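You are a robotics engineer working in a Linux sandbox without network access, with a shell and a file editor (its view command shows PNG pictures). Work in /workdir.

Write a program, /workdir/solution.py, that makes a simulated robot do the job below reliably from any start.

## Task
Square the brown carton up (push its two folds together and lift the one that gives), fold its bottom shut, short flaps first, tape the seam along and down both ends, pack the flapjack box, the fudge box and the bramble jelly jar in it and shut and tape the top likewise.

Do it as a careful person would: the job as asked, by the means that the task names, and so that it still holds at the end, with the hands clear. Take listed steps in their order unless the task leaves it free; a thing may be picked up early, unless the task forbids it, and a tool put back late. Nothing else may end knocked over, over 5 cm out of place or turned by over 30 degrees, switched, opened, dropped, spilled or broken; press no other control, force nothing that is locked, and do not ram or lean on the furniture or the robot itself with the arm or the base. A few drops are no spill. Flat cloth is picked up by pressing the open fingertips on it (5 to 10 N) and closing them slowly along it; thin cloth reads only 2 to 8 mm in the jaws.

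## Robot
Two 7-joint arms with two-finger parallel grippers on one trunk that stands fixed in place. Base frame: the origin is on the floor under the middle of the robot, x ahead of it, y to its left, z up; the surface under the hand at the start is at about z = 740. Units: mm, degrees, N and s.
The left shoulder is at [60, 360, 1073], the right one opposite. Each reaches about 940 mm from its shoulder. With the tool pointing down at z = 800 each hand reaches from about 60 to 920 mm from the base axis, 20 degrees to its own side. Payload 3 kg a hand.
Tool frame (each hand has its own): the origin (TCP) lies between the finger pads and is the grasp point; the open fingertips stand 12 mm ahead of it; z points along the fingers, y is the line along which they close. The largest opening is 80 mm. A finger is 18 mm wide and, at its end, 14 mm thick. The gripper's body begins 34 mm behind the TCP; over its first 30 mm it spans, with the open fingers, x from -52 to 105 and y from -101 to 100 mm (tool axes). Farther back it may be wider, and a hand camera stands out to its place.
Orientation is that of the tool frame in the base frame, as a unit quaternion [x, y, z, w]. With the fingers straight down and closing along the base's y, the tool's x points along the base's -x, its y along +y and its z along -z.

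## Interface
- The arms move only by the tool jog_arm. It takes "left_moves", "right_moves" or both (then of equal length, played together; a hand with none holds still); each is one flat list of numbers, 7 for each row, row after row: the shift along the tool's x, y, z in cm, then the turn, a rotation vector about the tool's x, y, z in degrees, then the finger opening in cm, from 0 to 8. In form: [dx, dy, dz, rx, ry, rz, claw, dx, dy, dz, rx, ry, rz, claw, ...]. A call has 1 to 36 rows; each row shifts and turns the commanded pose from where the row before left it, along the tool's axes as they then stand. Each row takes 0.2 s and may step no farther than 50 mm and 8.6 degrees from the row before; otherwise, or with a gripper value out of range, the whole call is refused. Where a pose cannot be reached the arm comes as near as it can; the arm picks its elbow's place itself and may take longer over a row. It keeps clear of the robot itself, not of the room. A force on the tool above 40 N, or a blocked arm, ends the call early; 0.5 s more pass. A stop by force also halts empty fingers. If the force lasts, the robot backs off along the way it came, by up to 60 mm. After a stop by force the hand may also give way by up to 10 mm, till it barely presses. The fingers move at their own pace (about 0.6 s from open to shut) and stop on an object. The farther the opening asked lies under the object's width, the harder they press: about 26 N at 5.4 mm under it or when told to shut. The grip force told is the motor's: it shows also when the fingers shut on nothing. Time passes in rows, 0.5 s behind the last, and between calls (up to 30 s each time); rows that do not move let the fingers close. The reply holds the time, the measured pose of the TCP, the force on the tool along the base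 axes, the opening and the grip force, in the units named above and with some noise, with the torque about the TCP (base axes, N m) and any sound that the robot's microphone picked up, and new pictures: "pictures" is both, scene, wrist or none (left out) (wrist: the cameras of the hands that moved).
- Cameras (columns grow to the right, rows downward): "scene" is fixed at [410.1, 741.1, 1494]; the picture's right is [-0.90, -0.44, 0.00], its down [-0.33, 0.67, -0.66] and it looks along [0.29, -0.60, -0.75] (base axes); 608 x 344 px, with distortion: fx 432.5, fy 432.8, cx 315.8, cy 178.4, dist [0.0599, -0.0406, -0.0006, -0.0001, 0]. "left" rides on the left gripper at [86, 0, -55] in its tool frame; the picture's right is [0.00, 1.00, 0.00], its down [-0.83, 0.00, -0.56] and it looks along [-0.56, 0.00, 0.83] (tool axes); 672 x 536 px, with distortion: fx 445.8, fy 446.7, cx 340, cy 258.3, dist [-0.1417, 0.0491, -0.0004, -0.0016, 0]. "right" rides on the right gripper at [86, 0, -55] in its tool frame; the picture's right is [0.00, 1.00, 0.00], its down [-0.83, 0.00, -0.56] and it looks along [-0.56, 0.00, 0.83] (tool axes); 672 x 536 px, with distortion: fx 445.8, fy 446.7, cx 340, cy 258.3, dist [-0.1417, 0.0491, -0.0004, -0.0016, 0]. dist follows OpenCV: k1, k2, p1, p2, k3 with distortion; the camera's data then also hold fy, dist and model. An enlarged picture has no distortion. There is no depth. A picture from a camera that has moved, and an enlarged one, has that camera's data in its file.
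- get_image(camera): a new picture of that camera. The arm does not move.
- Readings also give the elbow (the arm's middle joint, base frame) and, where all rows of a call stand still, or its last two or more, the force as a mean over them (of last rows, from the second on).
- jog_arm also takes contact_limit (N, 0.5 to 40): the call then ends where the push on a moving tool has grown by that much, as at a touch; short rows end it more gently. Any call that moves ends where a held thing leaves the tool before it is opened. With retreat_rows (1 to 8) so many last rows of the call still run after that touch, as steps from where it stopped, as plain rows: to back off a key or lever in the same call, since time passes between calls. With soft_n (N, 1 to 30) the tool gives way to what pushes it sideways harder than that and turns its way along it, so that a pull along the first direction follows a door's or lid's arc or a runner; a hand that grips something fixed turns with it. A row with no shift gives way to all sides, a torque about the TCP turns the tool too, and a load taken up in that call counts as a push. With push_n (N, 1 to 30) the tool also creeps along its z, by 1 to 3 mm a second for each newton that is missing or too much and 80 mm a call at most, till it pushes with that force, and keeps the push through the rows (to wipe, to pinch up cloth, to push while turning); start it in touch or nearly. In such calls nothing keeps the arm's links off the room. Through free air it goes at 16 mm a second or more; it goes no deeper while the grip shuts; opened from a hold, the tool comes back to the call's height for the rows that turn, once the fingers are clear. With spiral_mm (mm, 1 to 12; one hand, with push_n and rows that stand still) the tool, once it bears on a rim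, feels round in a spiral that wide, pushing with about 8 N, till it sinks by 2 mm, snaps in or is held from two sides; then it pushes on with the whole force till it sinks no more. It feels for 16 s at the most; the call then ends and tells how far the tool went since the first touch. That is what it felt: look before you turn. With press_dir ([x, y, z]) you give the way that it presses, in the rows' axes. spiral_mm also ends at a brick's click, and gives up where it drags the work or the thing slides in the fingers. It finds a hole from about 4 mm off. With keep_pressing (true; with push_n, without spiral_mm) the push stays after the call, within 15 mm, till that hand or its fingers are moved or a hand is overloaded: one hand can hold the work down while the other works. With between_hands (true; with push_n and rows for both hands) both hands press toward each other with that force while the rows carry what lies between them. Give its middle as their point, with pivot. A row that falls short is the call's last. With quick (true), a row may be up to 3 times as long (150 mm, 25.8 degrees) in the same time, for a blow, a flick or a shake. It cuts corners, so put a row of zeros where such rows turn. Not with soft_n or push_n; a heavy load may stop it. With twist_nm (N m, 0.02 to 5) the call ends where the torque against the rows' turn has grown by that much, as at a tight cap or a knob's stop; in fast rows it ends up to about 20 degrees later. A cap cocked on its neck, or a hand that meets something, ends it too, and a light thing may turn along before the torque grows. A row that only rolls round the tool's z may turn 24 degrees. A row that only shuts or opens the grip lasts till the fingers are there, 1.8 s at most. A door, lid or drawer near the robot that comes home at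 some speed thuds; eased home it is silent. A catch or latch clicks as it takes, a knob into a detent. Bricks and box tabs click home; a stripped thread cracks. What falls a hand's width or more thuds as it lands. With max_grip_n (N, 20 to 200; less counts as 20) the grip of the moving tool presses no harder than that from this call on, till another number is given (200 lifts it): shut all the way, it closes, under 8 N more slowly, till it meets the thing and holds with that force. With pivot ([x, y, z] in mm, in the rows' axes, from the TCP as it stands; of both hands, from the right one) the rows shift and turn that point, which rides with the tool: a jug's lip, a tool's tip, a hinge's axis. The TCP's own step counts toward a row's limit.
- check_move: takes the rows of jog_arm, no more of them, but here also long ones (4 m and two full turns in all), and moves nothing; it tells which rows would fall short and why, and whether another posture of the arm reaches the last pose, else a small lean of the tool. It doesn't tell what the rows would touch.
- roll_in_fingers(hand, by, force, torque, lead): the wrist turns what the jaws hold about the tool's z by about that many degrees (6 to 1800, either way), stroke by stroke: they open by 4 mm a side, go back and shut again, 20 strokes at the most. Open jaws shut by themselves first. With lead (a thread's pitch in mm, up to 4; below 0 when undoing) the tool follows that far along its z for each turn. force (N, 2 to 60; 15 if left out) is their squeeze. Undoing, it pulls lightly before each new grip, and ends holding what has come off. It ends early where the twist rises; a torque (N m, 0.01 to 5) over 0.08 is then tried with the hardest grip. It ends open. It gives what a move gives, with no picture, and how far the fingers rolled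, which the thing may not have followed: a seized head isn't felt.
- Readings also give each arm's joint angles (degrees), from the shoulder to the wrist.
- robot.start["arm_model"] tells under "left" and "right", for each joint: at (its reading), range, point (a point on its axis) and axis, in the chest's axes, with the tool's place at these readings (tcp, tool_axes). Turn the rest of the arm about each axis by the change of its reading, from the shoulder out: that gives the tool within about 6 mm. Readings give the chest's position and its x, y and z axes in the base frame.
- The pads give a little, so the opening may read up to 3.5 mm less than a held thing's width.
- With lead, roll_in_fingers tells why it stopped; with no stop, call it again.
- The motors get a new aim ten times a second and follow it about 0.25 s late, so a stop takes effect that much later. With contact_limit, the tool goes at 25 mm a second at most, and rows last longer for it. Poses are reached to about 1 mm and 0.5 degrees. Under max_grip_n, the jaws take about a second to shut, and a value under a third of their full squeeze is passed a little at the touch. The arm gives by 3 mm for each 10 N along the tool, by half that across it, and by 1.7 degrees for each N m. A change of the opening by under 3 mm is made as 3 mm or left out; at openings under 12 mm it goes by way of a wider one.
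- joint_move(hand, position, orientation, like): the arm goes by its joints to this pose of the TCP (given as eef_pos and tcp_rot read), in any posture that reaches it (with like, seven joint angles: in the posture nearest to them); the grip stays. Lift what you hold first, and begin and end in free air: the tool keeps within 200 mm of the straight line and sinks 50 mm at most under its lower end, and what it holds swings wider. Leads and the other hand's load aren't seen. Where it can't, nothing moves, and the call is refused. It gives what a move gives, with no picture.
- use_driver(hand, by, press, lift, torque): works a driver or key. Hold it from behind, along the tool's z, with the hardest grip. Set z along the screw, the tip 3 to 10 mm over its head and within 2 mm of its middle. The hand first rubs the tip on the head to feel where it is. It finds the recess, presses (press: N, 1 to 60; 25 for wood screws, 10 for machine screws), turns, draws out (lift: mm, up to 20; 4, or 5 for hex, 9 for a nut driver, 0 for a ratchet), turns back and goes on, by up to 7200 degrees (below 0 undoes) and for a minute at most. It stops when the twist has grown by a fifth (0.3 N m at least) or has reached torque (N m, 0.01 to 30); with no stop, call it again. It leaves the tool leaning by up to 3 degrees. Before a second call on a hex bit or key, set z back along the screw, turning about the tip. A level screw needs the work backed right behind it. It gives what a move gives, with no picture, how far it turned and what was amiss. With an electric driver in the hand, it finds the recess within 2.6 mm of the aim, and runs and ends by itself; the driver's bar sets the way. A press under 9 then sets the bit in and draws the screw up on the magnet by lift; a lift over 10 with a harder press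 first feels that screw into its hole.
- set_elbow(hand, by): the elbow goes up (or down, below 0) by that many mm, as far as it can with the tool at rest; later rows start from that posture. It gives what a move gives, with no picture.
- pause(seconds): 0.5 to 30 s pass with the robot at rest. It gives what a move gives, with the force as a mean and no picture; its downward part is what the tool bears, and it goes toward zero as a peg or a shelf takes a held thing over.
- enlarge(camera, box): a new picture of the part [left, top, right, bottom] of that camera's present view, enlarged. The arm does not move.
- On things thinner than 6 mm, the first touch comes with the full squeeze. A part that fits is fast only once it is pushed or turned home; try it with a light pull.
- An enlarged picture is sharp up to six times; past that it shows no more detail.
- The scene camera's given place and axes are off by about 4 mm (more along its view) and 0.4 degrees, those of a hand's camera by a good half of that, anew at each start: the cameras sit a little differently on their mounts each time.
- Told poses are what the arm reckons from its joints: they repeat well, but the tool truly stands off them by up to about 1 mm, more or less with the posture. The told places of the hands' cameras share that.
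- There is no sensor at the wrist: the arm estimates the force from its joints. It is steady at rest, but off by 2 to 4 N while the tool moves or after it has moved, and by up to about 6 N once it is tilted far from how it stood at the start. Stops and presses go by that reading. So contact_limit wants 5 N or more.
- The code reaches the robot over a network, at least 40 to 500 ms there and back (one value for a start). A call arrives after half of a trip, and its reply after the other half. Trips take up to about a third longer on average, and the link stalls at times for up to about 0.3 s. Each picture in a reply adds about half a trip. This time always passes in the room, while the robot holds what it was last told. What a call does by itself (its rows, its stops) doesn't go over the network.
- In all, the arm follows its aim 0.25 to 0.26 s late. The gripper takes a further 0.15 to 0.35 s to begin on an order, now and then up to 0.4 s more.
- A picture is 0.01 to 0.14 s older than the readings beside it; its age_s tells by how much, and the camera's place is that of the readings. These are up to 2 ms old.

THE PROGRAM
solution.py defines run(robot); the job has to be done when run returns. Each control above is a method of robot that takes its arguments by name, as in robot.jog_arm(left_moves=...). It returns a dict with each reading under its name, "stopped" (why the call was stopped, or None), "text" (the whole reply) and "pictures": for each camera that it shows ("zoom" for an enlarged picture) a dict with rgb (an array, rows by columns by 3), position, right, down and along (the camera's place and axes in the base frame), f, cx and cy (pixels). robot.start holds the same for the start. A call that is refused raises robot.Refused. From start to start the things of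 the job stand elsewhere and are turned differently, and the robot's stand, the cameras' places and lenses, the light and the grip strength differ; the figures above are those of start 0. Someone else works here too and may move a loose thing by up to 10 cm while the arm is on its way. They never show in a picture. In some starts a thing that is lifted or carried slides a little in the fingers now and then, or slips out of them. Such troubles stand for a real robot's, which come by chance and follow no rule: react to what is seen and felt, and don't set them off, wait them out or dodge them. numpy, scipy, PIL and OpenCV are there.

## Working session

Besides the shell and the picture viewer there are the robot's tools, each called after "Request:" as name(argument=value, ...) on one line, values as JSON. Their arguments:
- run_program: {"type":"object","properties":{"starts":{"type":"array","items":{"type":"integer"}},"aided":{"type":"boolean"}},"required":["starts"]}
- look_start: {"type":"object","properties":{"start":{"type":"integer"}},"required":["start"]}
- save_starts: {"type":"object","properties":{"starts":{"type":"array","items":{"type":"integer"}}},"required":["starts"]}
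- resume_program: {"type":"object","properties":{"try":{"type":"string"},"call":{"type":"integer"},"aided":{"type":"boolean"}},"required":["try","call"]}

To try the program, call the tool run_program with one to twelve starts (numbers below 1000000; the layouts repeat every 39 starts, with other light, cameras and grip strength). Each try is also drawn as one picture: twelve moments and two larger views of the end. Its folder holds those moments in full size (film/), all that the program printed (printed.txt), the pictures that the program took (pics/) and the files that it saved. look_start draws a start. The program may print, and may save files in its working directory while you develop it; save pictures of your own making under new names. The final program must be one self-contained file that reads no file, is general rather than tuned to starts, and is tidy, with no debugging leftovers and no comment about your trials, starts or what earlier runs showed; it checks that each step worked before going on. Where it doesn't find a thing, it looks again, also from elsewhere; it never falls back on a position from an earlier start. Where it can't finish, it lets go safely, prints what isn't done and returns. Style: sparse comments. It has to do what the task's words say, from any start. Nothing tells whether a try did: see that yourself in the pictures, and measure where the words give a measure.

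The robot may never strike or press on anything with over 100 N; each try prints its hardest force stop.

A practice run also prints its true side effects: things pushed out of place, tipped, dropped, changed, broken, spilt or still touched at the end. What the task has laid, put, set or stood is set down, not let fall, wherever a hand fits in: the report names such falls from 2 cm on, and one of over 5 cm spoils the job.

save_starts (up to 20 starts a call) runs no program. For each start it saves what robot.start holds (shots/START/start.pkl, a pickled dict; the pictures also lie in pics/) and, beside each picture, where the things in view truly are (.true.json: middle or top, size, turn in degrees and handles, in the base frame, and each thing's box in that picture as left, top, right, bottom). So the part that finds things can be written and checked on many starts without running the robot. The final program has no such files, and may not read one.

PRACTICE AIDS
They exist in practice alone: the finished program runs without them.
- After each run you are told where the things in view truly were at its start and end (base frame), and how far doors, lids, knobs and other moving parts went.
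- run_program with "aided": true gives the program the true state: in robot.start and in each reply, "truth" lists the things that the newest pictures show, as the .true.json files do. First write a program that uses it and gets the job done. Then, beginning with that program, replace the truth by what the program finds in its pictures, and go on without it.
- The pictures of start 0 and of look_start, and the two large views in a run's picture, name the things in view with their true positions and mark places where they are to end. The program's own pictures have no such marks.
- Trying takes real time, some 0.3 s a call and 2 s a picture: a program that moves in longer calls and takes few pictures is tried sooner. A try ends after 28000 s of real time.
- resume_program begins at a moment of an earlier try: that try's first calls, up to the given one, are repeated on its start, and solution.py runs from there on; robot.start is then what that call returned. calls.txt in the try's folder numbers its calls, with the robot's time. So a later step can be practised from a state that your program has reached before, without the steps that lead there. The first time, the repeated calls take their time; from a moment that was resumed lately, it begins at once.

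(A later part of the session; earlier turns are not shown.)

```bash
cd /workdir && cat src/10_geom.py src/20_arm.py src/30_bot.py
```

```text
"""Square a carton up, shut and tape its bottom, pack three goods, shut and tape its top."""
import itertools

import cv2
import numpy as np
from scipy.optimize import least_squares
from scipy.spatial.transform import Rotation

X, Y, Z = np.eye(3)
HANDS = ('left', 'right')
SIDE = {'left': 1, 'right': -1}
OTHER = {'left': 'right', 'right': 'left'}
inv = np.linalg.inv


class Trouble(Exception):
    pass


# Geometry. A pose is a 4 x 4 matrix; lengths are in mm, angles in degrees.

def vec(*a):
    return np.array(a, float)


def sin(a):
    return np.sin(np.radians(a))


def cos(a):
    return np.cos(np.radians(a))


def unit(v):
    return np.asarray(v, float) / np.linalg.norm(v)


def wrap(a, period=360):
    return (a + period / 2) % period - period / 2


def pose(p=(0, 0, 0), R=np.eye(3)):
    T = np.eye(4)
    T[:3, :3], T[:3, 3] = R, p
    return T


def shift(*p):
    return pose(np.hstack(p))


def turn(axis, angle):
    return pose(R=Rotation.from_rotvec(unit(axis) * np.radians(angle)).as_matrix())


def facing(z, x):
    z = unit(z)
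    x = unit(x - z * (z @ x))
    return pose(R=np.column_stack([x, np.cross(z, x), z]))


def planar(x, y, yaw, z=0):
    return shift(x, y, z) @ turn(Z, yaw)


def yaw_of(T):
    return np.degrees(np.arctan2(T[1, 0], T[0, 0]))


def apply(T, P):
    return np.asarray(P, float) @ T[:3, :3].T + T[:3, 3]


def rotvec(A, B):
    return Rotation.from_matrix(A[:3, :3].T @ B[:3, :3]).as_rotvec()


def blend(A, B, t):
    return pose(A[:3, 3] + t * (B[:3, 3] - A[:3, 3]),
                A[:3, :3] @ Rotation.from_rotvec(t * rotvec(A, B)).as_matrix())


def raised(T, z):
    T = T.copy()
    T[2, 3] = z
    return T


def corners(lo, hi):
    return np.array(list(itertools.product(*zip(lo, hi))), float)


def dense(paths, step, swing):
    """Cuts paths of equal length into steps together; also gives each step's leg."""
    out, legs = {h: [p[0]] for h, p in paths.items()}, [0]
    for k in range(1, len(next(iter(paths.values())))):
        n = max(max(np.linalg.norm(p[k][:3, 3] - p[k - 1][:3, 3]) / step,
                    np.degrees(np.linalg.norm(rotvec(p[k - 1], p[k]))) / swing) for p in paths.values())
        n = max(1, int(np.ceil(n)))
        legs += [k] * n
        for h, p in paths.items():
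            out[h] += [blend(p[k - 1], p[k], i / n) for i in range(1, n + 1)]
    return out, legs


class Box:
    def __init__(self, T, lo, hi):
        self.back, self.lo, self.hi = inv(T), vec(*lo), vec(*hi)

    def distance(self, P):
        P = apply(self.back, P)
        d = np.maximum(self.lo - P, P - self.hi)
        return np.linalg.norm(np.maximum(d, 0), axis=-1) + np.minimum(d.max(-1), 0)


# The arms: kinematics, and the choice of a posture that keeps the links off the room.

LINKS = [(0, 0, 0), (0, 0, -90), (0, 316, 90), (82.5, 0, 90), (-82.5, 384, -90), (0, 0, 90), (88, 0, 90)]
SIGNS = {'left': vec(-1, 1, -1, -1, -1, -1, -1), 'right': vec(1, 1, 1, -1, 1, -1, 1)}
ZERO = vec(0, 0, 0, 0, 0, 180, 0)
LOWEST, HIGHEST = vec(-164, -99, -164, 6, -164, -33, -209), vec(164, 99, 164, 174, 164, 179, 119)
FLANGE = 207
# Balls round the links: link, centre, radius.
BALLS = np.array([
    (1, 0, -120, 0, 62), (1, 0, -170, 0, 62), (2, 0, 0, -100, 62), (2, 0, 0, -55, 57), (2, 82, 60, 0, 56),
    (2, 82, 20, 0, 56), (3, 0, 0, 20, 56), (3, 0, 0, 60, 56), (3, -82, 95, 0, 58), (3, -82, 55, 0, 56),
    (4, 0, 0, -220, 56), (4, 0, 50, -180, 46), (4, 0, 80, -130, 36), (4, 0, 85, -70, 40), (4, 0, 82, 0, 52),
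    (4, 0, 30, 0, 52), (5, 0, 0, 9, 52), (5, 88, 35, 0, 48), (5, 88, -15, 0, 48), (5, 45, 0, 0, 50)], float)
# Balls in the tool frame.
HAND_BALLS = [(0, 0, -130, 48), (0, 0, -165, 46), (0, -62, -128, 26), (0, 90, -115, 15), (88, 0, -64, 20), (-41, 0, -62, 18)]
HAND_BALLS += [(0, y, z, 21) for y in range(-80, 81, 40) for z in (-54, -88)]
FINGER_BALLS = [(0, y, -3, 15) for y in (-45, 0, 45)]
SEEDS = np.array([(a, b, c, 100, e, 70, -45) for a in (-70, -35, 0, 35, 70, 100) for b in (-25, 25, 60)
                  for c in range(-90, 91, 30) for e in (0, 80, -80)], float)


class Arm:
    def __init__(self, hand, shoulder):
        self.sign, self.shoulder = SIGNS[hand], shoulder
        self.carry([])

    def carry(self, load):
        self.shape = np.vstack([BALLS] + [(6, -x, -y, z + FLANGE, r) for x, y, z, r in HAND_BALLS + load + FINGER_BALLS])

    def frames(self, Q):
        Q = np.radians(np.atleast_2d(Q) * self.sign + ZERO)
        T, out = shift(self.shoulder), np.zeros((len(Q), 7, 4, 4))
        for j, (a, d, twist) in enumerate(LINKS):
            M = np.tile(np.eye(4), (len(Q), 1, 1))
            M[:, 0, 0] = M[:, 1, 1] = np.cos(Q[:, j])
            M[:, 1, 0] = np.sin(Q[:, j])
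            M[:, 0, 1] = -M[:, 1, 0]
            T = out[:, j] = T @ (turn(X, twist) @ shift(a, 0, d)) @ M
        return out

    def solve(self, Q, goal, rounds=3):
        """Least joint motion from each posture to the goal, as the robot does it in a jog."""
        Q = np.array(np.atleast_2d(Q), float)
        for k in range(rounds + 1):
            T = self.frames(Q)
            tcp = T[:, 6, :3, 3] + FLANGE * T[:, 6, :3, 2]
            R = T[:, 6, :3, :3] * [-1, -1, 1]
            e = np.c_[(goal[:3, 3] - tcp) / 1000, Rotation.from_matrix(goal[:3, :3] @ R.transpose(0, 2, 1)).as_rotvec()]
            if k == rounds:
                return Q, 1000 * np.linalg.norm(e[:, :3], axis=1) + np.degrees(np.linalg.norm(e[:, 3:], axis=1))
            axes = T[:, :, :3, 2] * self.sign[:, None]
            Jt = np.concatenate([np.cross(axes, tcp[:, None] - T[:, :, :3, 3]) / 1000, axes], 2)
            d = (Jt @ np.linalg.solve(Jt.transpose(0, 2, 1) @ Jt + 2e-5 * np.eye(6), e[..., None]))[..., 0]
            Q += np.degrees(d * np.minimum(1, .35 / (np.abs(d).max(1, keepdims=True) + 1e-9)))

    def balls(self, Q):
        T = self.frames(Q)[:, self.shape[:, 0].astype(int)]
        P = np.einsum('nkij,kj->nki', T[:, :, :3, :3], self.shape[:, 1:4]) + T[:, :, :3, 3]
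        return np.dstack([P, np.broadcast_to(self.shape[:, 4], P.shape[:2])])

    def postures(self, goal):
        Q, miss = self.solve(SEEDS, goal, 22)
        middle = (LOWEST + HIGHEST) / 2
        Q = wrap(Q - middle) + middle
        Q = Q[(miss < .5) & (slack(Q) > 2)]
        return Q[np.unique(np.round(Q / 12), axis=0, return_index=True)[1]]

    def clearance(self, Q, boxes, count=None):
        P = self.balls(Q)[:, :count]
        return (np.min([b.distance(P[..., :3]) for b in boxes], 0) - P[..., 3]).min(1)

    def follow(self, Q, path, boxes, count=len(BALLS)):
        """How well the path goes from each posture (1 is at ease, under 0 fails), and the joints at its corners."""
        worst, track = np.ones(len(Q)), [Q]
        poses, legs = dense({0: path}, 60, 12)
        for T, leg in zip(poses[0], legs):
            after, miss = self.solve(Q, T)
            worst = np.min([worst, self.clearance(after, boxes, count) / 30, slack(after) / 20, (after[:, 3] - 22) / 15,
                            (45 - np.abs(after - Q).max(1)) / 15, np.where(miss > 1, -miss, 1)], 0)
            Q = after
            track[leg:] = [Q]
        return worst, np.stack(track, 1)


def gap_between(A, B):
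    """Least distance of two arms' balls, the fingers left out, moment by moment."""
    A, B = A[..., :-len(FINGER_BALLS), None, :], B[..., None, :-len(FINGER_BALLS), :]
    return (np.linalg.norm(A[..., :3] - B[..., :3], axis=-1) - A[..., 3] - B[..., 3]).min((-1, -2))


def slack(Q):
    return np.minimum(Q - LOWEST, HIGHEST - Q).min(-1)


class Bot:
    """The robot's controls in terms of poses in the base frame."""

    def __init__(self, robot):
        self.robot, self.now = robot, robot.start
        self.arm = {h: Arm(h, vec(60, 360 * SIDE[h], 1073)) for h in HANDS}
        self.aim = {h: self.measured(h) for h in HANDS}
        self.opening = {h: self.width(h) for h in HANDS}
        self.bias = {h: np.zeros(3) for h in HANDS}

    def call(self, name, **args):
        reply = getattr(self.robot, name)(**args)
        if 'left_eef_pos' in reply:
            self.now = reply
        return reply

    def measured(self, h):
        return pose(self.now[h + '_eef_pos'], Rotation.from_quat(self.now[h + '_tcp_rot']).as_matrix())

    def width(self, h):
        return self.now[h + '_gripper_width']

    def joints(self, h):
        return vec(*self.now[h + '_joint angles'])

    def force(self, h):
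        return vec(*self.now[h + '_contact_force']) - self.bias[h]

    def wait(self, seconds):
        self.call('pause', seconds=float(seconds))

    def tare(self):
        self.bias = {h: vec(*self.now[h + '_contact_force']) for h in HANDS}

    def move(self, paths, grip=None, step=45, swing=8, **options):
        """Plays the paths together. False if a touch that was asked for ended it early."""
        self.opening.update(grip or {})
        count = max(len(p) for p in paths.values())
        paths = {h: [self.aim[h]] + list(p) + [p[-1]] * (count - len(p)) for h, p in paths.items()}
        poses, legs = dense(paths, step, swing)
        for first in range(0, len(legs) - 1, 36):
            last = min(first + 36, len(legs) - 1)
            rows = {h + '_moves': [float(v) for A, B in zip(p[first:last], p[first + 1:last + 1])
                                   for v in (*apply(inv(A), B[:3, 3]) / 10, *np.degrees(rotvec(A, B)),
                                             min(8, self.opening[h] / 10))] for h, p in poses.items()}
            reply = self.call('jog_arm', **rows, **options)
            short = any('out of reach' in key for key in reply)
            for h, p in poses.items():
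                self.aim[h] = self.measured(h) if reply['stopped'] or short else p[last]
            if short:
                raise Trouble('a hand did not reach its place')
            if reply['stopped']:
                if 'as much as was asked' in reply['stopped']:
                    return False
                raise Trouble('a move was stopped: ' + reply['stopped'])
        return True

    def go(self, h, *path, grip=None, **options):
        return self.move({h: path}, None if grip is None else {h: grip}, **options)

    def ways(self, h, path, boxes):
        """Ways to begin a path: score, cost, the posture to swing to (None: jog there), balls along the path."""
        arm, here, found = self.arm[h], self.joints(h), []
        if path is None:
            return [(1, 0, None, arm.balls(here))]
        first, track = arm.follow(here[None], [self.aim[h], path[0]], boxes, None)
        if first[0] > 0:
            score, track = arm.follow(track[:, -1], path, boxes)
            found.append((min(score[0], 2 * first[0]), 0, None, arm.balls(track[0])))
        Q = arm.postures(path[0])
        if len(Q):
            score, track = arm.follow(Q, path, boxes)
            for t in np.linspace(.08, 1, 13):
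                score = np.minimum(score, arm.clearance(here + t * (Q - here), boxes) / 20)
            cost = .1 + np.linalg.norm(Q - here, axis=1) / 1400
            found += [(score[i], cost[i], Q[i], arm.balls(track[i])) for i in np.argsort(2 * cost - score)[:20:2]]
        return [way for way in found if way[0] > 0]

    def choose(self, plan, boxes, apart=None):
        """The score of a plan (a path for one hand or both), and the posture in which each hand begins it."""
        best = -np.inf, 0, None
        for a, b in itertools.product(*[self.ways(h, plan.get(h), boxes) for h in HANDS]):
            if min(a[0], b[0]) - a[1] - b[1] > best[0]:
                n = apart or (min(len(a[3]), len(b[3])) if len(plan) == 2 else None)
                score = min(a[0], b[0], gap_between(a[3][:n], b[3][:n]).min() / 35)
                if score > 0 and score - a[1] - b[1] > best[0]:
                    best = score - a[1] - b[1], score, dict(zip(HANDS, (a[2], b[2])))
        return best[1:]

    def ready(self, plans, boxes, grip=None, apart=None):
        """Takes the first plan that goes easily, else the best, and brings the hands to its start. Gives its number."""
        tried = []
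        for plan in plans:
            tried.append(self.choose(plan, boxes, apart))
            if tried[-1][0] > .55:
                break
        k = int(np.argmax([score for score, _ in tried]))
        (score, joints), plan = tried[k], plans[k]
        self.note('ready', k, [round(float(t[0]), 2) for t in tried], joints and [q if q is None else q.round() for q in joints.values()])
        if score <= 0:
            raise Trouble('the arms have no posture for their next move')
        for h in plan:
            if joints[h] is not None and not self.swing_to(h, plan[h][0], joints[h]):
                raise Trouble('the %s arm found no way to its next move' % h)
        grip = {h: width for h, width in (grip or {}).items() if h in plan}
        jogs = {h: path[:1] for h, path in plan.items() if joints[h] is None}
        if jogs:
            self.move(jogs, grip)
        self.opening.update(grip)
        return k

    def swing_to(self, h, T, joints):
        try:
            reply = self.call('joint_move', hand=h, position=T[:3, 3].tolist(), like=joints.tolist(),
                              orientation=Rotation.from_matrix(T[:3, :3]).as_quat().tolist())
        except self.robot.Refused:
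            return False
        self.aim[h] = self.measured(h) if reply['stopped'] else T
        if reply['stopped']:
            raise Trouble('a move was stopped: ' + reply['stopped'])
        return True

    def note(self, *a):
        pass
```

```bash
cd /workdir && cat src/50_job.py dev/hook.py dev/e.py dev/dry.py dev/sv.py
```

```text
# The carton: inner half length and half width, half heights of the walls, flap length, card thickness.
LENGTH, WIDTH, LONG_WALL, SHORT_WALL, FLAP, CARD = 115, 80, 50.5, 47, 80, 3.5
GOODS = {'flapjack box': (115, 50, 40), 'fudge box': (85, 48, 36), 'bramble jelly jar': (52, 52, 63)}
# Fingers down, camera to the hand's own side.
OUTWARD = {h: facing(-Z, SIDE[h] * Y) for h in HANDS}
# From the fingertips' edge on the side away from the camera to the TCP.
FROM_EDGE = shift(9, 0, -12)


# The tape gun: its roller from its middle, and the hand from the roller.
ROLLER, ROLLER_RADIUS = shift(141.5, -50.5, 0), 12
GRIP = shift(-183.5, 33.5, 3) @ turn(Y, 180)
GUN_BALLS = [(-77, 27, 3, 58), (-175, -30, 3, 30), (-135, -15, 3, 35), (95, 0, 3, 20)]


def leaning(h, angle):
    """Fingers down and inward, the wrist leaning to the hand's own side."""
    return turn(X, -SIDE[h] * angle) @ OUTWARD[h]


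def viewing(target, bearing, slope, distance):
    """The hand whose camera sees the target from that bearing, `slope` degrees off the vertical."""
    return shift(target) @ turn(Z, bearing) @ turn(Y, slope) @ shift(0, 0, distance) @ turn(X, 180) @ turn(Y, 34) @ shift(-86, 0, 55)


def touching(R, tips, point, normal):
    """The pose turned like R whose tips lie round the point, the nearest of them on the plane."""
    tips = apply(R, tips)
    middle = tips.mean(0)
    return shift(point - middle - normal * ((tips - middle) @ normal).min()) @ R


def on_flap(frame, h, angle, r, gap, lean, half=WIDTH, wall=LONG_WALL, inside=False):
    """The hand with its tips on the flap of its own side, r from the crease."""
    along, normal = vec(0, -SIDE[h] * sin(angle), cos(angle)), vec(0, SIDE[h] * cos(angle), sin(angle))
    point = vec(0, SIDE[h] * half, wall) + r * along + (-gap if inside else gap + CARD) * normal
    return frame @ touching(leaning(h, lean), [(-9, 0, 12), (9, 0, 12)], point, -normal if inside else normal)


class Job:
    def __init__(self, robot):
        self.bot = Bot(robot)
        self.board = self.station = self.gun = None
        self.goods, self.carton = {}, []

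    def room(self):
        B = self.board
        boxes = [Box(B, (-335, -2000, -800), (2000, -450, 2000)), Box(B, (-2000, -2000, -800), (2000, -620, 2000)),
                 Box(B, (-200, -450, -800), (900, 460, 0)), Box(B, (-1500, 470, -800), (20, 2000, 28)),
                 Box(B, (-440, 590, 0), (-120, 920, 180)), Box(B, (480, -500, 0), (900, 500, 850)),
                 Box(B @ shift(215, 0, -12) @ turn(Y, -58), (0, -60, -200), (310, 400, 0)),
                 Box(B, (-160, -380, 0), (160, -230, 45)), Box(B, (-170, 220, 0), (170, 460, 50)),
                 Box(np.eye(4), (-200, -170, 0), (110, 170, 1300))]
        return boxes + self.carton

    def carton_is(self, frame, shape):
        x, y, z = {'lying': (131, 84, 107), 'open': (119, 84, 131), 'splayed': (119, 84, 128), 'ajar': (119, 84, 110), 'shut': (119, 84, 54)}[shape]
        self.carton = [Box(frame, (-x, -y, -131), (x, y, z))]
        if shape == 'splayed':
            self.carton.append(Box(frame, (-x, -152, 50), (x, 152, 92)))

    def both(self, make, *values):
        return {h: [make(h, *np.atleast_1d(v)) for v in values] for h in HANDS}

    def lift_hands(self, hands=HANDS, height=330):
        bot = self.bot
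        bot.move({h: [raised(bot.aim[h], max(bot.aim[h][2, 3], self.board[2, 3] + height))] for h in hands})

    def square_up(self, flat, goal):
        """flat, goal: on the board under the crease between the two walls that lie below."""
        bot = self.bot

        def fold(h, angle, squeeze, lift=0):
            frame = blend(flat, goal, np.interp(angle, [6, 70], [0, 1])) @ shift(0, 0, lift)
            if h == 'right':
                lean = np.interp(angle, [33, 86], [0, 36])
                y = -2 * WIDTH - CARD * sin(angle) + squeeze
                return frame @ shift(0, y, 2 + 18 * sin(lean)) @ leaning(h, lean) @ FROM_EDGE
            # The near finger pushes the fold; the far one steps on to the upper wall and takes over.
            tilt = np.interp(angle, [54, 68, 78, 86, 110], [0, 15, 15, 7.5, 0])
            depth = np.interp(angle, [54, 64, 78, 86, 110, 132], [5, 9, 9, 12, 3, 2])
            yaw = np.interp(angle, [68, 78], [0, -20])
            y, z = 2 * LENGTH * cos(angle) + CARD * sin(min(angle, 90)), 2 * CARD + 2 * LENGTH * sin(angle)
            return frame @ shift(-30, y - squeeze, z - depth) @ turn(Z, yaw) @ turn(Y, -tilt) @ OUTWARD[h] @ shift(9, 30, -12)

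        steps = [(0, 10), (6, 10), (13, 6), (28, 3), (42, 2), (54, 2), (61, 1), (68, 1), (73, 1), (78, 1), (86, 0)]
        plan = self.both(fold, (0, -9, 150), (0, -9, 20), (0, -9), *steps)
        over = [fold('left', a, 0) for a in (93, 101, 110, 118, 125, 132)]
        away = [fold('right', 86, -15, 10), fold('right', 86, -120, 230)]
        bot.ready([{'left': plan['left'] + over, 'right': plan['right'] + away}], self.room(), dict.fromkeys(HANDS, 60))
        bot.move({h: p[1:3] for h, p in plan.items()}, dict.fromkeys(HANDS, 60), step=25)
        bot.tare()
        bot.move({h: p[3:5] for h, p in plan.items()}, step=5)
        self.note('lift')
        bot.move({h: p[5:-1] for h, p in plan.items()}, step=12, swing=4)
        self.note('swung')
        bot.move({h: p[-1:] for h, p in plan.items()}, step=12, swing=4)
        self.note('open')
        bot.go('right', *away, step=30)
        self.note('alone')
        for k in (0, 3):
            bot.go('left', *over[k:k + 3], step=12)
            self.note('over')
        bot.wait(14)
        bot.go('left', *over[-2::-1], fold('left', 90, -2, 12), fold('left', 88, -30, 30), fold('left', 88, -130, 60), step=20)
        self.note('rest')

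    def turn_plan(self, here, there, start, shut, pitch, lean=77):
        """Level fingers squeeze the long walls and tip the carton away by 90 degrees, from the tilt `start`."""
        hull = corners((-LENGTH - CARD, 0, -LONG_WALL - (CARD if shut else FLAP)), (LENGTH + CARD, 0, LONG_WALL + FLAP))
        x, z = (-30, 60) if start % 180 else (-60, 30)

        def hold(h, t, lift, gap, up=0):
            height = lift - apply(turn(Y, start + 90 * t), hull)[:, 2].min()
            return (blend(here, there, t) @ shift(0, 0, height + up) @ turn(Y, 90 * t) @ shift(x, SIDE[h] * (WIDTH + CARD + gap), z)
                    @ turn(Y, pitch) @ leaning(h, lean) @ turn(Z, 180) @ shift(-9, 0, -12))

        turning = [(t, 8, -6) for t in np.linspace(0, 1, 10)]
        return self.both(hold, (0, 0, 50, 150), (0, 0, 22), (0, 0, -6), *turning, (1, 0, -6), (1, 0, 8), (1, 0, 30, 25), (1, 0, 50, 170))

    def quarter_turn(self, here, there, start, shut):
        bot = self.bot
        plans = [self.turn_plan(here, there, start, shut, pitch) for pitch in (-65, -80, -45)]
        plan = plans[bot.ready(plans, self.room(), dict.fromkeys(HANDS, 40))]
        bot.move({h: p[1:2] for h, p in plan.items()}, dict.fromkeys(HANDS, 40), step=30)
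        bot.tare()
        bot.move({h: p[2:3] for h, p in plan.items()}, step=8)
        self.note('squeezed')
        bot.move({h: p[3:-4] for h, p in plan.items()}, step=20, swing=5)
        self.note('turned')
        bot.move({h: p[-4:-2] for h, p in plan.items()}, step=5)
        self.note('down')
        bot.move({h: p[-2:] for h, p in plan.items()}, step=35)

    def slide(self, here, there, inside):
        """Turns the carton on the board between fingers laid along its long walls."""
        bot = self.bot

        def hold(h, t, gap, up=0):
            y = WIDTH - 9 - gap if inside else WIDTH + CARD + 9 + gap
            return blend(here, there, t) @ shift(0, SIDE[h] * y, LONG_WALL + up) @ OUTWARD[h]

        gap, up = (8, 120) if inside else (20, 90)
        plan = self.both(hold, (0, gap, up), (0, gap), *[(t, -3) for t in np.linspace(0, 1, 6)], (1, 6), (1, 6, up))
        bot.ready([plan], self.room(), dict.fromkeys(HANDS, 80))
        bot.move({h: p[1:2] for h, p in plan.items()}, dict.fromkeys(HANDS, 80), step=25)
        bot.move({h: p[2:-1] for h, p in plan.items()}, step=8, swing=4)
        bot.move({h: p[-1:] for h, p in plan.items()})
        self.note('slid')

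    def spread_long_flaps(self, frame):
        bot = self.bot

        def press(h, angle, gap=0, lift=0):
            return shift(0, 0, lift) @ on_flap(frame, h, -angle, 58, gap, 18, inside=True)

        plan = self.both(press, (0, 14, 110), (0, 14), *range(0, 106, 15))
        bot.ready([plan], self.room(), dict.fromkeys(HANDS, 60))
        bot.move({h: p[1:2] for h, p in plan.items()}, dict.fromkeys(HANDS, 60), step=25)
        bot.move({h: p[2:] for h, p in plan.items()}, step=12)
        bot.wait(3)
        bot.move(self.both(press, 80, 60, 40, (30, 10, 90)), step=25)
        self.note('spread')

    def fold_short_flaps(self, frame, beyond):
        """Each flap is bent past shut and held, so that it stays down."""
        bot = self.bot

        def press(h, angle, gap=0, lift=0):
            r = np.interp(angle, [0, 45, 90, 135], [60, 52, 40, 36])
            return shift(0, 0, lift) @ on_flap(frame @ turn(Z, 90), h, angle, r, gap, 0, LENGTH, SHORT_WALL)

        plan = self.both(press, (0, 14, 90), (0, 14), *np.linspace(0, beyond, 14))
        bot.ready([plan], self.room(), dict.fromkeys(HANDS, 40))
        bot.move({h: p[1:2] for h, p in plan.items()}, dict.fromkeys(HANDS, 40), step=20)
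        bot.move({h: p[2:] for h, p in plan.items()}, step=12)
        self.note('short')
        bot.wait(8)
        bot.move(self.both(press, *np.linspace(beyond, 55, 5), (55, 10, 110)), step=25)
        self.note('rest')

    def fold_long_flaps(self, frame, pin):
        """With pin, the left fingers keep the short flaps down till the first long flap is over them."""
        bot = self.bot

        def press(h, angle, gap=0, lift=0):
            lean = np.interp(angle, [-20, 0, 30, 60], [-8, 0, 28, 42])
            if angle > 0:
                return shift(0, 0, lift) @ on_flap(frame, h, angle, 56, gap, lean)
            # A push under a splayed flap would lift the carton, so the fingers' sides take its edge.
            edge = vec(0, SIDE[h] * (WIDTH + gap - FLAP * sin(angle) + CARD * cos(angle)), LONG_WALL + FLAP * cos(angle) + lift)
            return frame @ shift(edge) @ leaning(h, lean) @ shift(9, 0, np.interp(angle, [-70, 0], [1, 9]))

        plan = self.both(press, (-75, 12, 130), (-75, 12), *range(-75, 76, 15), 92)
        back = self.both(press, 75, 60, 45, (30, 8), (30, 70, 70))
        pins = [frame @ shift(0, 60, SHORT_WALL + CARD + 12 + z) @ OUTWARD['left'] for z in (110, 50, -2)]
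        turns = [['right'], ['left']] if pin else [HANDS]
        if pin:
            bot.ready([{'left': pins, 'right': plan['right']}], self.room(), {'left': 80, 'right': 60})
            bot.go('left', *pins[1:], grip=80, step=15)
            self.note('pinned')
        for hands in turns:
            if pin and 'left' in hands:
                bot.go('left', pins[1], shift(0, 0, 30) @ pins[0])
            if not pin or 'left' in hands:
                bot.ready([{h: plan[h] + back[h] for h in hands}], self.room(), dict.fromkeys(hands, 60))
            bot.move({h: plan[h][1:3] for h in hands}, dict.fromkeys(hands, 60), step=30)
            bot.move({h: plan[h][3:] for h in hands}, step=12)
            self.note('long')
        bot.wait(3)
        bot.move(back, step=25)
        self.note('rest')

    def take_gun(self):
        bot = self.bot
        grip = self.gun @ ROLLER @ GRIP
        path = [shift(0, 0, z) @ grip for z in (200, 40, 0)]
        bot.ready([{'right': path}], self.room(), {'right': 45})
        bot.go('right', *path[1:], grip=45, step=25)
        bot.go('right', grip, grip=0)
        bot.wait(1)
        bot.go('right', path[1], shift(0, 0, 260) @ grip, step=25)
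        bot.arm['right'].carry(GUN_BALLS)
        self.note('gun %.1f %.1f' % (bot.width('right'), bot.now['right_grasp_force']))

    def return_gun(self):
        bot = self.bot
        grip = self.gun @ ROLLER @ GRIP
        path = [shift(0, 0, z) @ grip for z in (260, 25, 0)]
        bot.ready([{'right': path}], self.room())
        bot.go('right', path[1])
        bot.go('right', path[2], step=8)
        bot.go('right', grip, grip=45)
        bot.wait(.5)
        bot.arm['right'].carry([])
        bot.go('right', path[1], path[0])
        self.note('gun back')

    def tape(self, frame):
        """The strip starts on the far wall and ends on the near one. The left hand keeps the carton down."""
        bot = self.bot
        end, top = LENGTH + CARD + ROLLER_RADIUS, LONG_WALL + CARD + ROLLER_RADIUS

        def roller(*places):
            return [frame @ shift(x, 0, z) @ turn(Y, -tilt) @ facing(-Y, -Z) @ GRIP for x, z, tilt in places]

        def astride(z, y=0):
            return frame @ shift(-65, y, LONG_WALL + CARD + z) @ turn(Y, -25) @ facing(-Z, -X) @ shift(-9, 0, -12)

        def beside(z, y=58):
            return frame @ shift(-10, y, LONG_WALL + CARD + z) @ leaning('left', 40) @ shift(-9, 0, -12)

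        come = roller((end + 30, 150, -20), (end + 14, 0, -52))
        press = roller((end - 7, -4, -52))
        rise = roller((end - 7, 44, -52))
        over = roller((end - 6, top - 10, -42), (end - 12, top - 4, -28), (end - 22, top - 4, -20), (45, top - 4, -10))
        along = roller((0, top - 4, 10), (30 - end, top - 4, 25), (10 - end, top - 4, 38), (-4 - end, top - 3, 50), (-5 - end, 45, 76))
        lean_in = roller((6 - end, 45, 76))
        down = roller((6 - end, -4, 76))
        cut = roller((4 - end, -4, 55), (2 - end, -4, 39))
        leave = roller((-20 - end, 0, 39), (-35 - end, 130, 30))
        hold = [astride(z) for z in (130, 60, -6)]
        step = [astride(45), astride(60, 110), beside(45, 110), beside(15), beside(-6)]
        bot.ready([{'left': hold + step}], self.room(), {'left': 80})
        bot.go('left', hold[1], grip=80)
        bot.go('left', hold[2], step=10)
        self.note('held')
        self.carton_is(frame, 'shut')
        bot.ready([{'right': come + press + rise + over + along + lean_in + down + cut + leave}], self.room(), apart=6)
        bot.go('right', come[1], step=30)
        bot.tare()
        for name, path, pace in (('press', press, 5), ('rise', rise, 8), ('over', over, 8)):
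            bot.go('right', *path, step=pace, swing=5)
            self.note(name)
        bot.go('left', *step[:-1], grip=70, step=30)
        bot.go('left', step[-1], step=8)
        for name, path, pace in (('along', along, 10), ('in', lean_in, 4), ('down', down, 8), ('cut', cut, 8)):
            bot.go('right', *path, step=pace, swing=5)
            self.note(name)
        bot.go('right', *leave, step=25)
        bot.go('left', beside(15), beside(130, 110))
        self.note('taped')

    def carry(self, name, grips, places):
        """Takes a good by the first grip that serves and lets it go at one of the places."""
        bot, high = self.bot, self.board[2, 3] + 260
        plans = [{h: [raised(T, high - 60), shift(0, 0, 50) @ T, T, raised(T, high)]} for h in HANDS for T in grips]
        (h, path), = plans[bot.ready(plans, self.room(), dict.fromkeys(HANDS, 80))].items()
        bot.go(h, *path[1:3], grip=80, step=25)
        bot.go(h, path[2], grip=0)
        bot.wait(1)
        bot.go(h, path[1], path[3], step=25)
        self.note('%s %.1f' % (name, bot.width(h)))
        width = bot.width(h)
        plans = [{h: [raised(p[0], high)] + p} for p in places]
        path = plans[bot.ready(plans, self.room())][h]
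        bot.go(h, *path[1:-1], step=25)
        bot.go(h, path[-1], step=8)
        self.note('down')
        bot.go(h, path[-1], grip=width + 14)
        bot.wait(.5)
        bot.go(h, *path[-2::-1], step=25)
        self.note('packed')

    def pack(self, frame):
        """The boxes go one on the other in the middle, the only place where the hand fits in; the jar stands beside them."""
        level = -LONG_WALL
        for name in ('flapjack box', 'fudge box'):
            height = GOODS[name][2]
            hold = shift(0, 0, height / 2 - 6) @ turn(Y, -20) @ facing(-Z, X)
            good = self.find_good(name)
            places = [[frame @ shift(x, 5 * side, level + height / 2 + z) @ turn(Z, 90 * side) @ hold for x, z in ((0, 25), (-6, 2))]
                      for side in (1, -1)]
            self.carry(name, [good @ turn(Z, a) @ hold for a in (180, 0)], places)
            level += height
        name = 'bramble jelly jar'
        good = self.find_good(name)
        hold = shift(0, 0, GOODS[name][2] / 2 - 5) @ facing(-Z, -X)
        places = [[raised(frame @ shift(x, 0, 0) @ hold, frame[2, 3] + z) for x, z in ((53, 50), (57, 22))]]
        self.carry(name, [shift(good[:3, 3]) @ turn(Z, a) @ hold for a in (0, -45, 45, -90, 90)], places)

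    def close(self, frame, packed):
        self.fold_short_flaps(frame, 114 if packed else 160)
        self.fold_long_flaps(frame, packed)
        self.carton_is(frame, 'ajar')
        self.gun = self.find_gun()
        self.take_gun()
        self.tape(self.find_carton(frame))
        self.return_gun()

    def open_up(self, frame):
        """Splays the long flaps and turns the carton so that both arms reach its ends."""
        self.carton_is(frame, 'open')
        self.spread_long_flaps(frame)
        self.carton_is(frame, 'splayed')
        there = raised(self.bench, frame[2, 3])
        self.slide(frame, there, True)
        self.carton_is(there, 'splayed')
        return self.find_carton(there)

    def do(self):
        self.square_up(self.find_flat(), self.station @ shift(0, WIDTH - 10, 0))
        self.turn_over(90, False)
        frame = self.open_up(self.find_carton(self.station @ shift(0, 0, LONG_WALL + FLAP)))
        self.close(frame, False)
        self.slide(self.find_carton(frame), raised(self.station, frame[2, 3]), False)
        self.turn_over(180, True)
        self.turn_over(270, True)
        frame = self.open_up(self.find_carton(self.station @ shift(0, 0, LONG_WALL + CARD)))
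        self.pack(frame)
        self.close(self.find_carton(frame), True)

    def turn_over(self, start, shut):
        here = self.find_carton(self.station)
        self.carton_is(here @ shift(0, 0, LONG_WALL + FLAP), 'lying' if start % 180 else 'shut')
        self.quarter_turn(here, self.station, start, shut)

    def note(self, tag):
        pass


# ---------------------------------------------------------------- dev hooks
import os, pickle, time, re
np.set_printoptions(precision=1, suppress=True, linewidth=200)
LOG=open('log.txt','w'); os.makedirs('st',exist_ok=True)
def log(*a): print(*a,file=LOG,flush=True)
def ii(v): return '('+','.join('%d'%round(float(a)) for a in v)+')'
DRY='tmp/dry' in os.getcwd()
TR={}; DEV={'n':0,'job':None,'t0':time.time()}
def take(r):
    t=r.get('truth')
    if t:
        for a in (t['things'] if isinstance(t,dict) else t): TR[a['name'].replace('brown carton ','')]=a
_call=Bot.call
def call(self,name,**kw):
    save(); DEV['n']+=1
    r=_call(self,name,**kw); take(r)
    std=('time','eef_pos','tcp_rot','contact_force','wrist_torque','gripper_width','grasp_force','joint angles','elbow','chest','text','pictures','truth','stopped','arm_model','joints allow','so far','mean force')
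    extra={k:v for k,v in r.items() if not any(t in k for t in std)}
    if r.get('stopped') or extra: log('  !',DEV['n'],name,(r.get('stopped') or '')[:110],str(extra)[:300])
    return r
Bot.call=call
def save():
    j=DEV['job']
    if j: pickle.dump((DEV['n'],j.bot.aim,j.bot.opening,j.bot.bias,TR,{k:v for k,v in j.__dict__.items() if k not in('bot','eyes','carton')}),open('st/%d.pkl'%DEV['n'],'wb'))
def start(robot,res=None):
    j=Job(robot)
    if res:
        DEV['n'],j.bot.aim,j.bot.opening,j.bot.bias,T,d=pickle.load(open('/workdir/runs/%s/st/%d.pkl'%res,'rb')); TR.update(T); j.__dict__.update(d)
    else:
        import glob,json
        m=re.search(r'start(\d+)',os.getcwd())
        if m:
            DEV['start']=int(m.group(1))
            for f in glob.glob('/workdir/shots/%d/pics/*.true.json'%(DEV['start']%39)): take({'truth':json.load(open(f))})
    take(robot.start); DEV['job']=j
    return j
def tplanar(name,z=752,dyaw=0):
    t=[v for k,v in TR.items() if k.endswith(name)][0]; return planar(*t['centre'][:2],t['yaw']+dyaw,z)
def tcarton():
    f=vec(*TR['brown carton']['centre'])
    for a,b in (('front top flap','front bottom flap'),('back top flap','back bottom flap')):
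        if a in TR and b in TR: pass
    return f
def note(self,tag):
    b=self.bot; c=TR.get('brown carton',{}); Bi=inv(self.board)
    s=' '.join('%s e%s F%s'%(h[0],ii(b.measured(h)[:3,3]-b.aim[h][:3,3]),ii(b.force(h))) for h in HANDS)
    w=' '.join('%s%s'%(n[:2],ii(apply(Bi,TR[n]['centre']))) for n in ('brown carton','back wall') if n in TR)
    log(DEV['n'],'%.0fs'%b.now['time'],tag,s,'|',w,c.get('yaw'),c.get('tilt'),' '.join(''.join(w[0] for w in n.split())+'=%.0f'%t['now'] for n,t in sorted(TR.items()) if 'now' in t and abs(t['now'])>1 and n!='back wall'))
Job.note=note
Bot.note=lambda self,*a: log('   ',*a)
def run(robot):
    try: experiment(robot)
    except Exception:
        import traceback; log(traceback.format_exc())
    save(); log('end call',DEV['n'],'real %.0f s'%(time.time()-DEV['t0']))
def tlying():
    f,bk=vec(*TR['brown carton']['centre']),vec(*TR['back wall']['centre'])
    d=vec(*TR['front top flap']['centre'])-TR['front bottom flap']['centre']
    return planar(*(f+bk)[:2]/2,np.degrees(np.arctan2(d[1],d[0])),752)
def tflaps(j): log('    ',{k:ii(apply(inv(j.board),v['centre'])) for k,v in TR.items() if 'flap' in k and 'front' in k})
# truth in place of vision
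def t_flat(j): return tplanar('brown carton',dyaw=90)@shift(0,-115,0)
def t_gun(j): return tplanar('tape gun',z=781)
def t_good(j,name): t=TR[name]; return planar(*t['centre'][:2],t['yaw'],t['centre'][2])
def t_carton(j,exp):
    if DRY: return exp
    f,bk=vec(*TR['brown carton']['centre']),vec(*TR['back wall']['centre'])
    if 'left wall' in TR and 'right wall' in TR and abs(TR['left wall']['centre'][2]-TR['right wall']['centre'][2])<20:
        d=vec(*TR['left wall']['centre'])-TR['right wall']['centre']; a=np.degrees(np.arctan2(d[1],d[0]))
    else: d=f-bk; a=np.degrees(np.arctan2(d[1],d[0]))+90
    T=planar(*(f+bk)[:2]/2,yaw_of(exp)+wrap(a-yaw_of(exp),180),exp[2,3]); log('    carton off',ii(apply(inv(exp),T[:3,3])),'%.1f'%yaw_of(inv(exp)@T))
    return T
def use_truth(j):
    Job.find_flat,Job.find_gun,Job.find_good,Job.find_carton=t_flat,t_gun,t_good,t_carton
    if j.board is None:
        try: j.board=tplanar('packing board',dyaw=90)
        except IndexError: j.board=planar(*{2:(0,0),3:(0,0)}[DEV['start']%39],0,752)
        B=j.board
        if yaw_of(B)<-20: j.station=B@planar(-40,60,40); j.bench=j.station@turn(Z,-30)
        else: j.station=B@shift(np.clip(615-B[0,3],-70,20),15,0); j.bench=j.station@turn(Z,-40)
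def experiment(robot):
    j=start(robot); use_truth(j); j.do()
"""dry run: a fake robot that only follows kinematically"""
import sys,pickle,json,glob,os,numpy as np
os.makedirs('/workdir/tmp/dry',exist_ok=True); os.chdir('/workdir/tmp/dry')
exec(open('/workdir/solution.py').read())
class Fake:
    class Refused(Exception): pass
    def __init__(s,n):
        s.start=pickle.load(open(f'/workdir/shots/{n}/start.pkl','rb'))
        s.start['truth']=[t for f in glob.glob(f'/workdir/shots/{n}/pics/*.true.json') for t in json.load(open(f))['things']]
        s.q={h:vec(*s.start[h+'_joint angles']) for h in HANDS}; s.arm={h:Arm(h,vec(60,360*SIDE[h],1073)) for h in HANDS}
        s.T={h:pose(s.start[h+'_eef_pos'],Rotation.from_quat(s.start[h+'_tcp_rot']).as_matrix()) for h in HANDS}; s.t=0; s.w={h:80 for h in HANDS}; s.gap=1e3
    def reply(s):
        r={'stopped':None,'time':s.t,'pictures':{}}
        for h in HANDS:
            r[h+'_eef_pos']=s.T[h][:3,3]; r[h+'_tcp_rot']=Rotation.from_matrix(s.T[h][:3,:3]).as_quat(); r[h+'_joint angles']=s.q[h]
            r[h+'_contact_force']=[0,0,0]; r[h+'_gripper_width']=s.w[h]; r[h+'_grasp_force']=0
        return r
    def jog_arm(s,left_moves=None,right_moves=None,**kw):
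        M={h:np.reshape(m,(-1,7)) for h,m in zip(HANDS,(left_moves,right_moves)) if m}; gap=1e3; bad=0
        for i in range(len(next(iter(M.values())))):
            for h,m in M.items():
                assert np.linalg.norm(m[i,:3])<=5 and np.linalg.norm(m[i,3:6])<=8.6
                s.T[h]=s.T[h]@pose(m[i,:3]*10,Rotation.from_rotvec(np.radians(m[i,3:6])).as_matrix()); s.w[h]=m[i,6]*10
                q,e=s.arm[h].solve(s.q[h],s.T[h]); s.q[h]=q[0]; bad=max(bad,e[0],-slack(q)[0])
            s.t+=.2
            P=[s.arm[h].balls(s.q[h])[0][:-3] for h in HANDS]
            G=np.linalg.norm(P[0][:,None,:3]-P[1][None,:,:3],axis=-1)-P[0][:,None,3]-P[1][None,:,3]
            if G.min()<gap: gap=G.min(); who=np.unravel_index(G.argmin(),G.shape)
        if gap<15 or bad>1: log('  ?? call',DEV['n'],'arm gap %.0f bad %.0f'%(gap,bad),ii(who))
        s.t+=.7; return s.reply()
    def joint_move(s,hand,position,orientation,like):
        s.T[hand]=pose(position,Rotation.from_quat(orientation).as_matrix()); s.q[hand]=vec(*like); s.t+=2.5; return s.reply()
    def pause(s,seconds): s.t+=seconds; return s.reply()
    def get_image(s,camera): return s.reply()
HB=np.array([(0,0,-130,48),(0,0,-165,46),(0,-62,-128,26),(0,90,-115,15),(88,0,-64,20),(50,0,-82,8),(-41,0,-62,18)]+[(0,y,z,21) for y in(-81,-40,0,40,81) for z in(-54,-88)],float)
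if __name__=='__main__':
    run(Fake(int(sys.argv[1]))); print(open('log.txt').read())
import sys; sys.argv=sys.argv[:1]+sys.argv[1:]
src=open('/workdir/dev/dry.py').read().replace("if __name__=='__main__':","if 0:"); exec(src)
def job(n):
    TR.clear(); r=Fake(n); j=Job(r); take(r.start)
    try: j.board=tplanar('packing board',dyaw=90)
    except Exception: j.board=None
    return j
def best(j,plan,boxes):
    out=[]
    for h in plan:
        arm=j.bot.arm[h]; Q=arm.postures(plan[h][0])
        out.append(round(float(arm.follow(Q,plan[h],boxes)[0].max()),2) if len(Q) else -9)
    return out
def why(j,plan,boxes,top=1):
    tr={}
    for h,path in plan.items():
        arm=j.bot.arm[h]; Q=arm.postures(path[0])
        if not len(Q): print(h,'no posture'); continue
        s,track=arm.follow(Q,path,boxes)
        for i in np.argsort(-s)[:top][::-1]:
            q=track[i]; tr[h]=arm.balls(q)
            print(h,'score %.2f'%s[i],q[0].round(),q[-1].round()); print('   clear',ii(arm.clearance(q,boxes,len(BALLS))),'slack',ii(slack(q)),'q4',ii(q[:,3]))
    if len(tr)==2:
        n=min(len(t) for t in tr.values()); print('   gap',ii(gap_between(tr['left'][:n],tr['right'][:n])))
    return tr
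```

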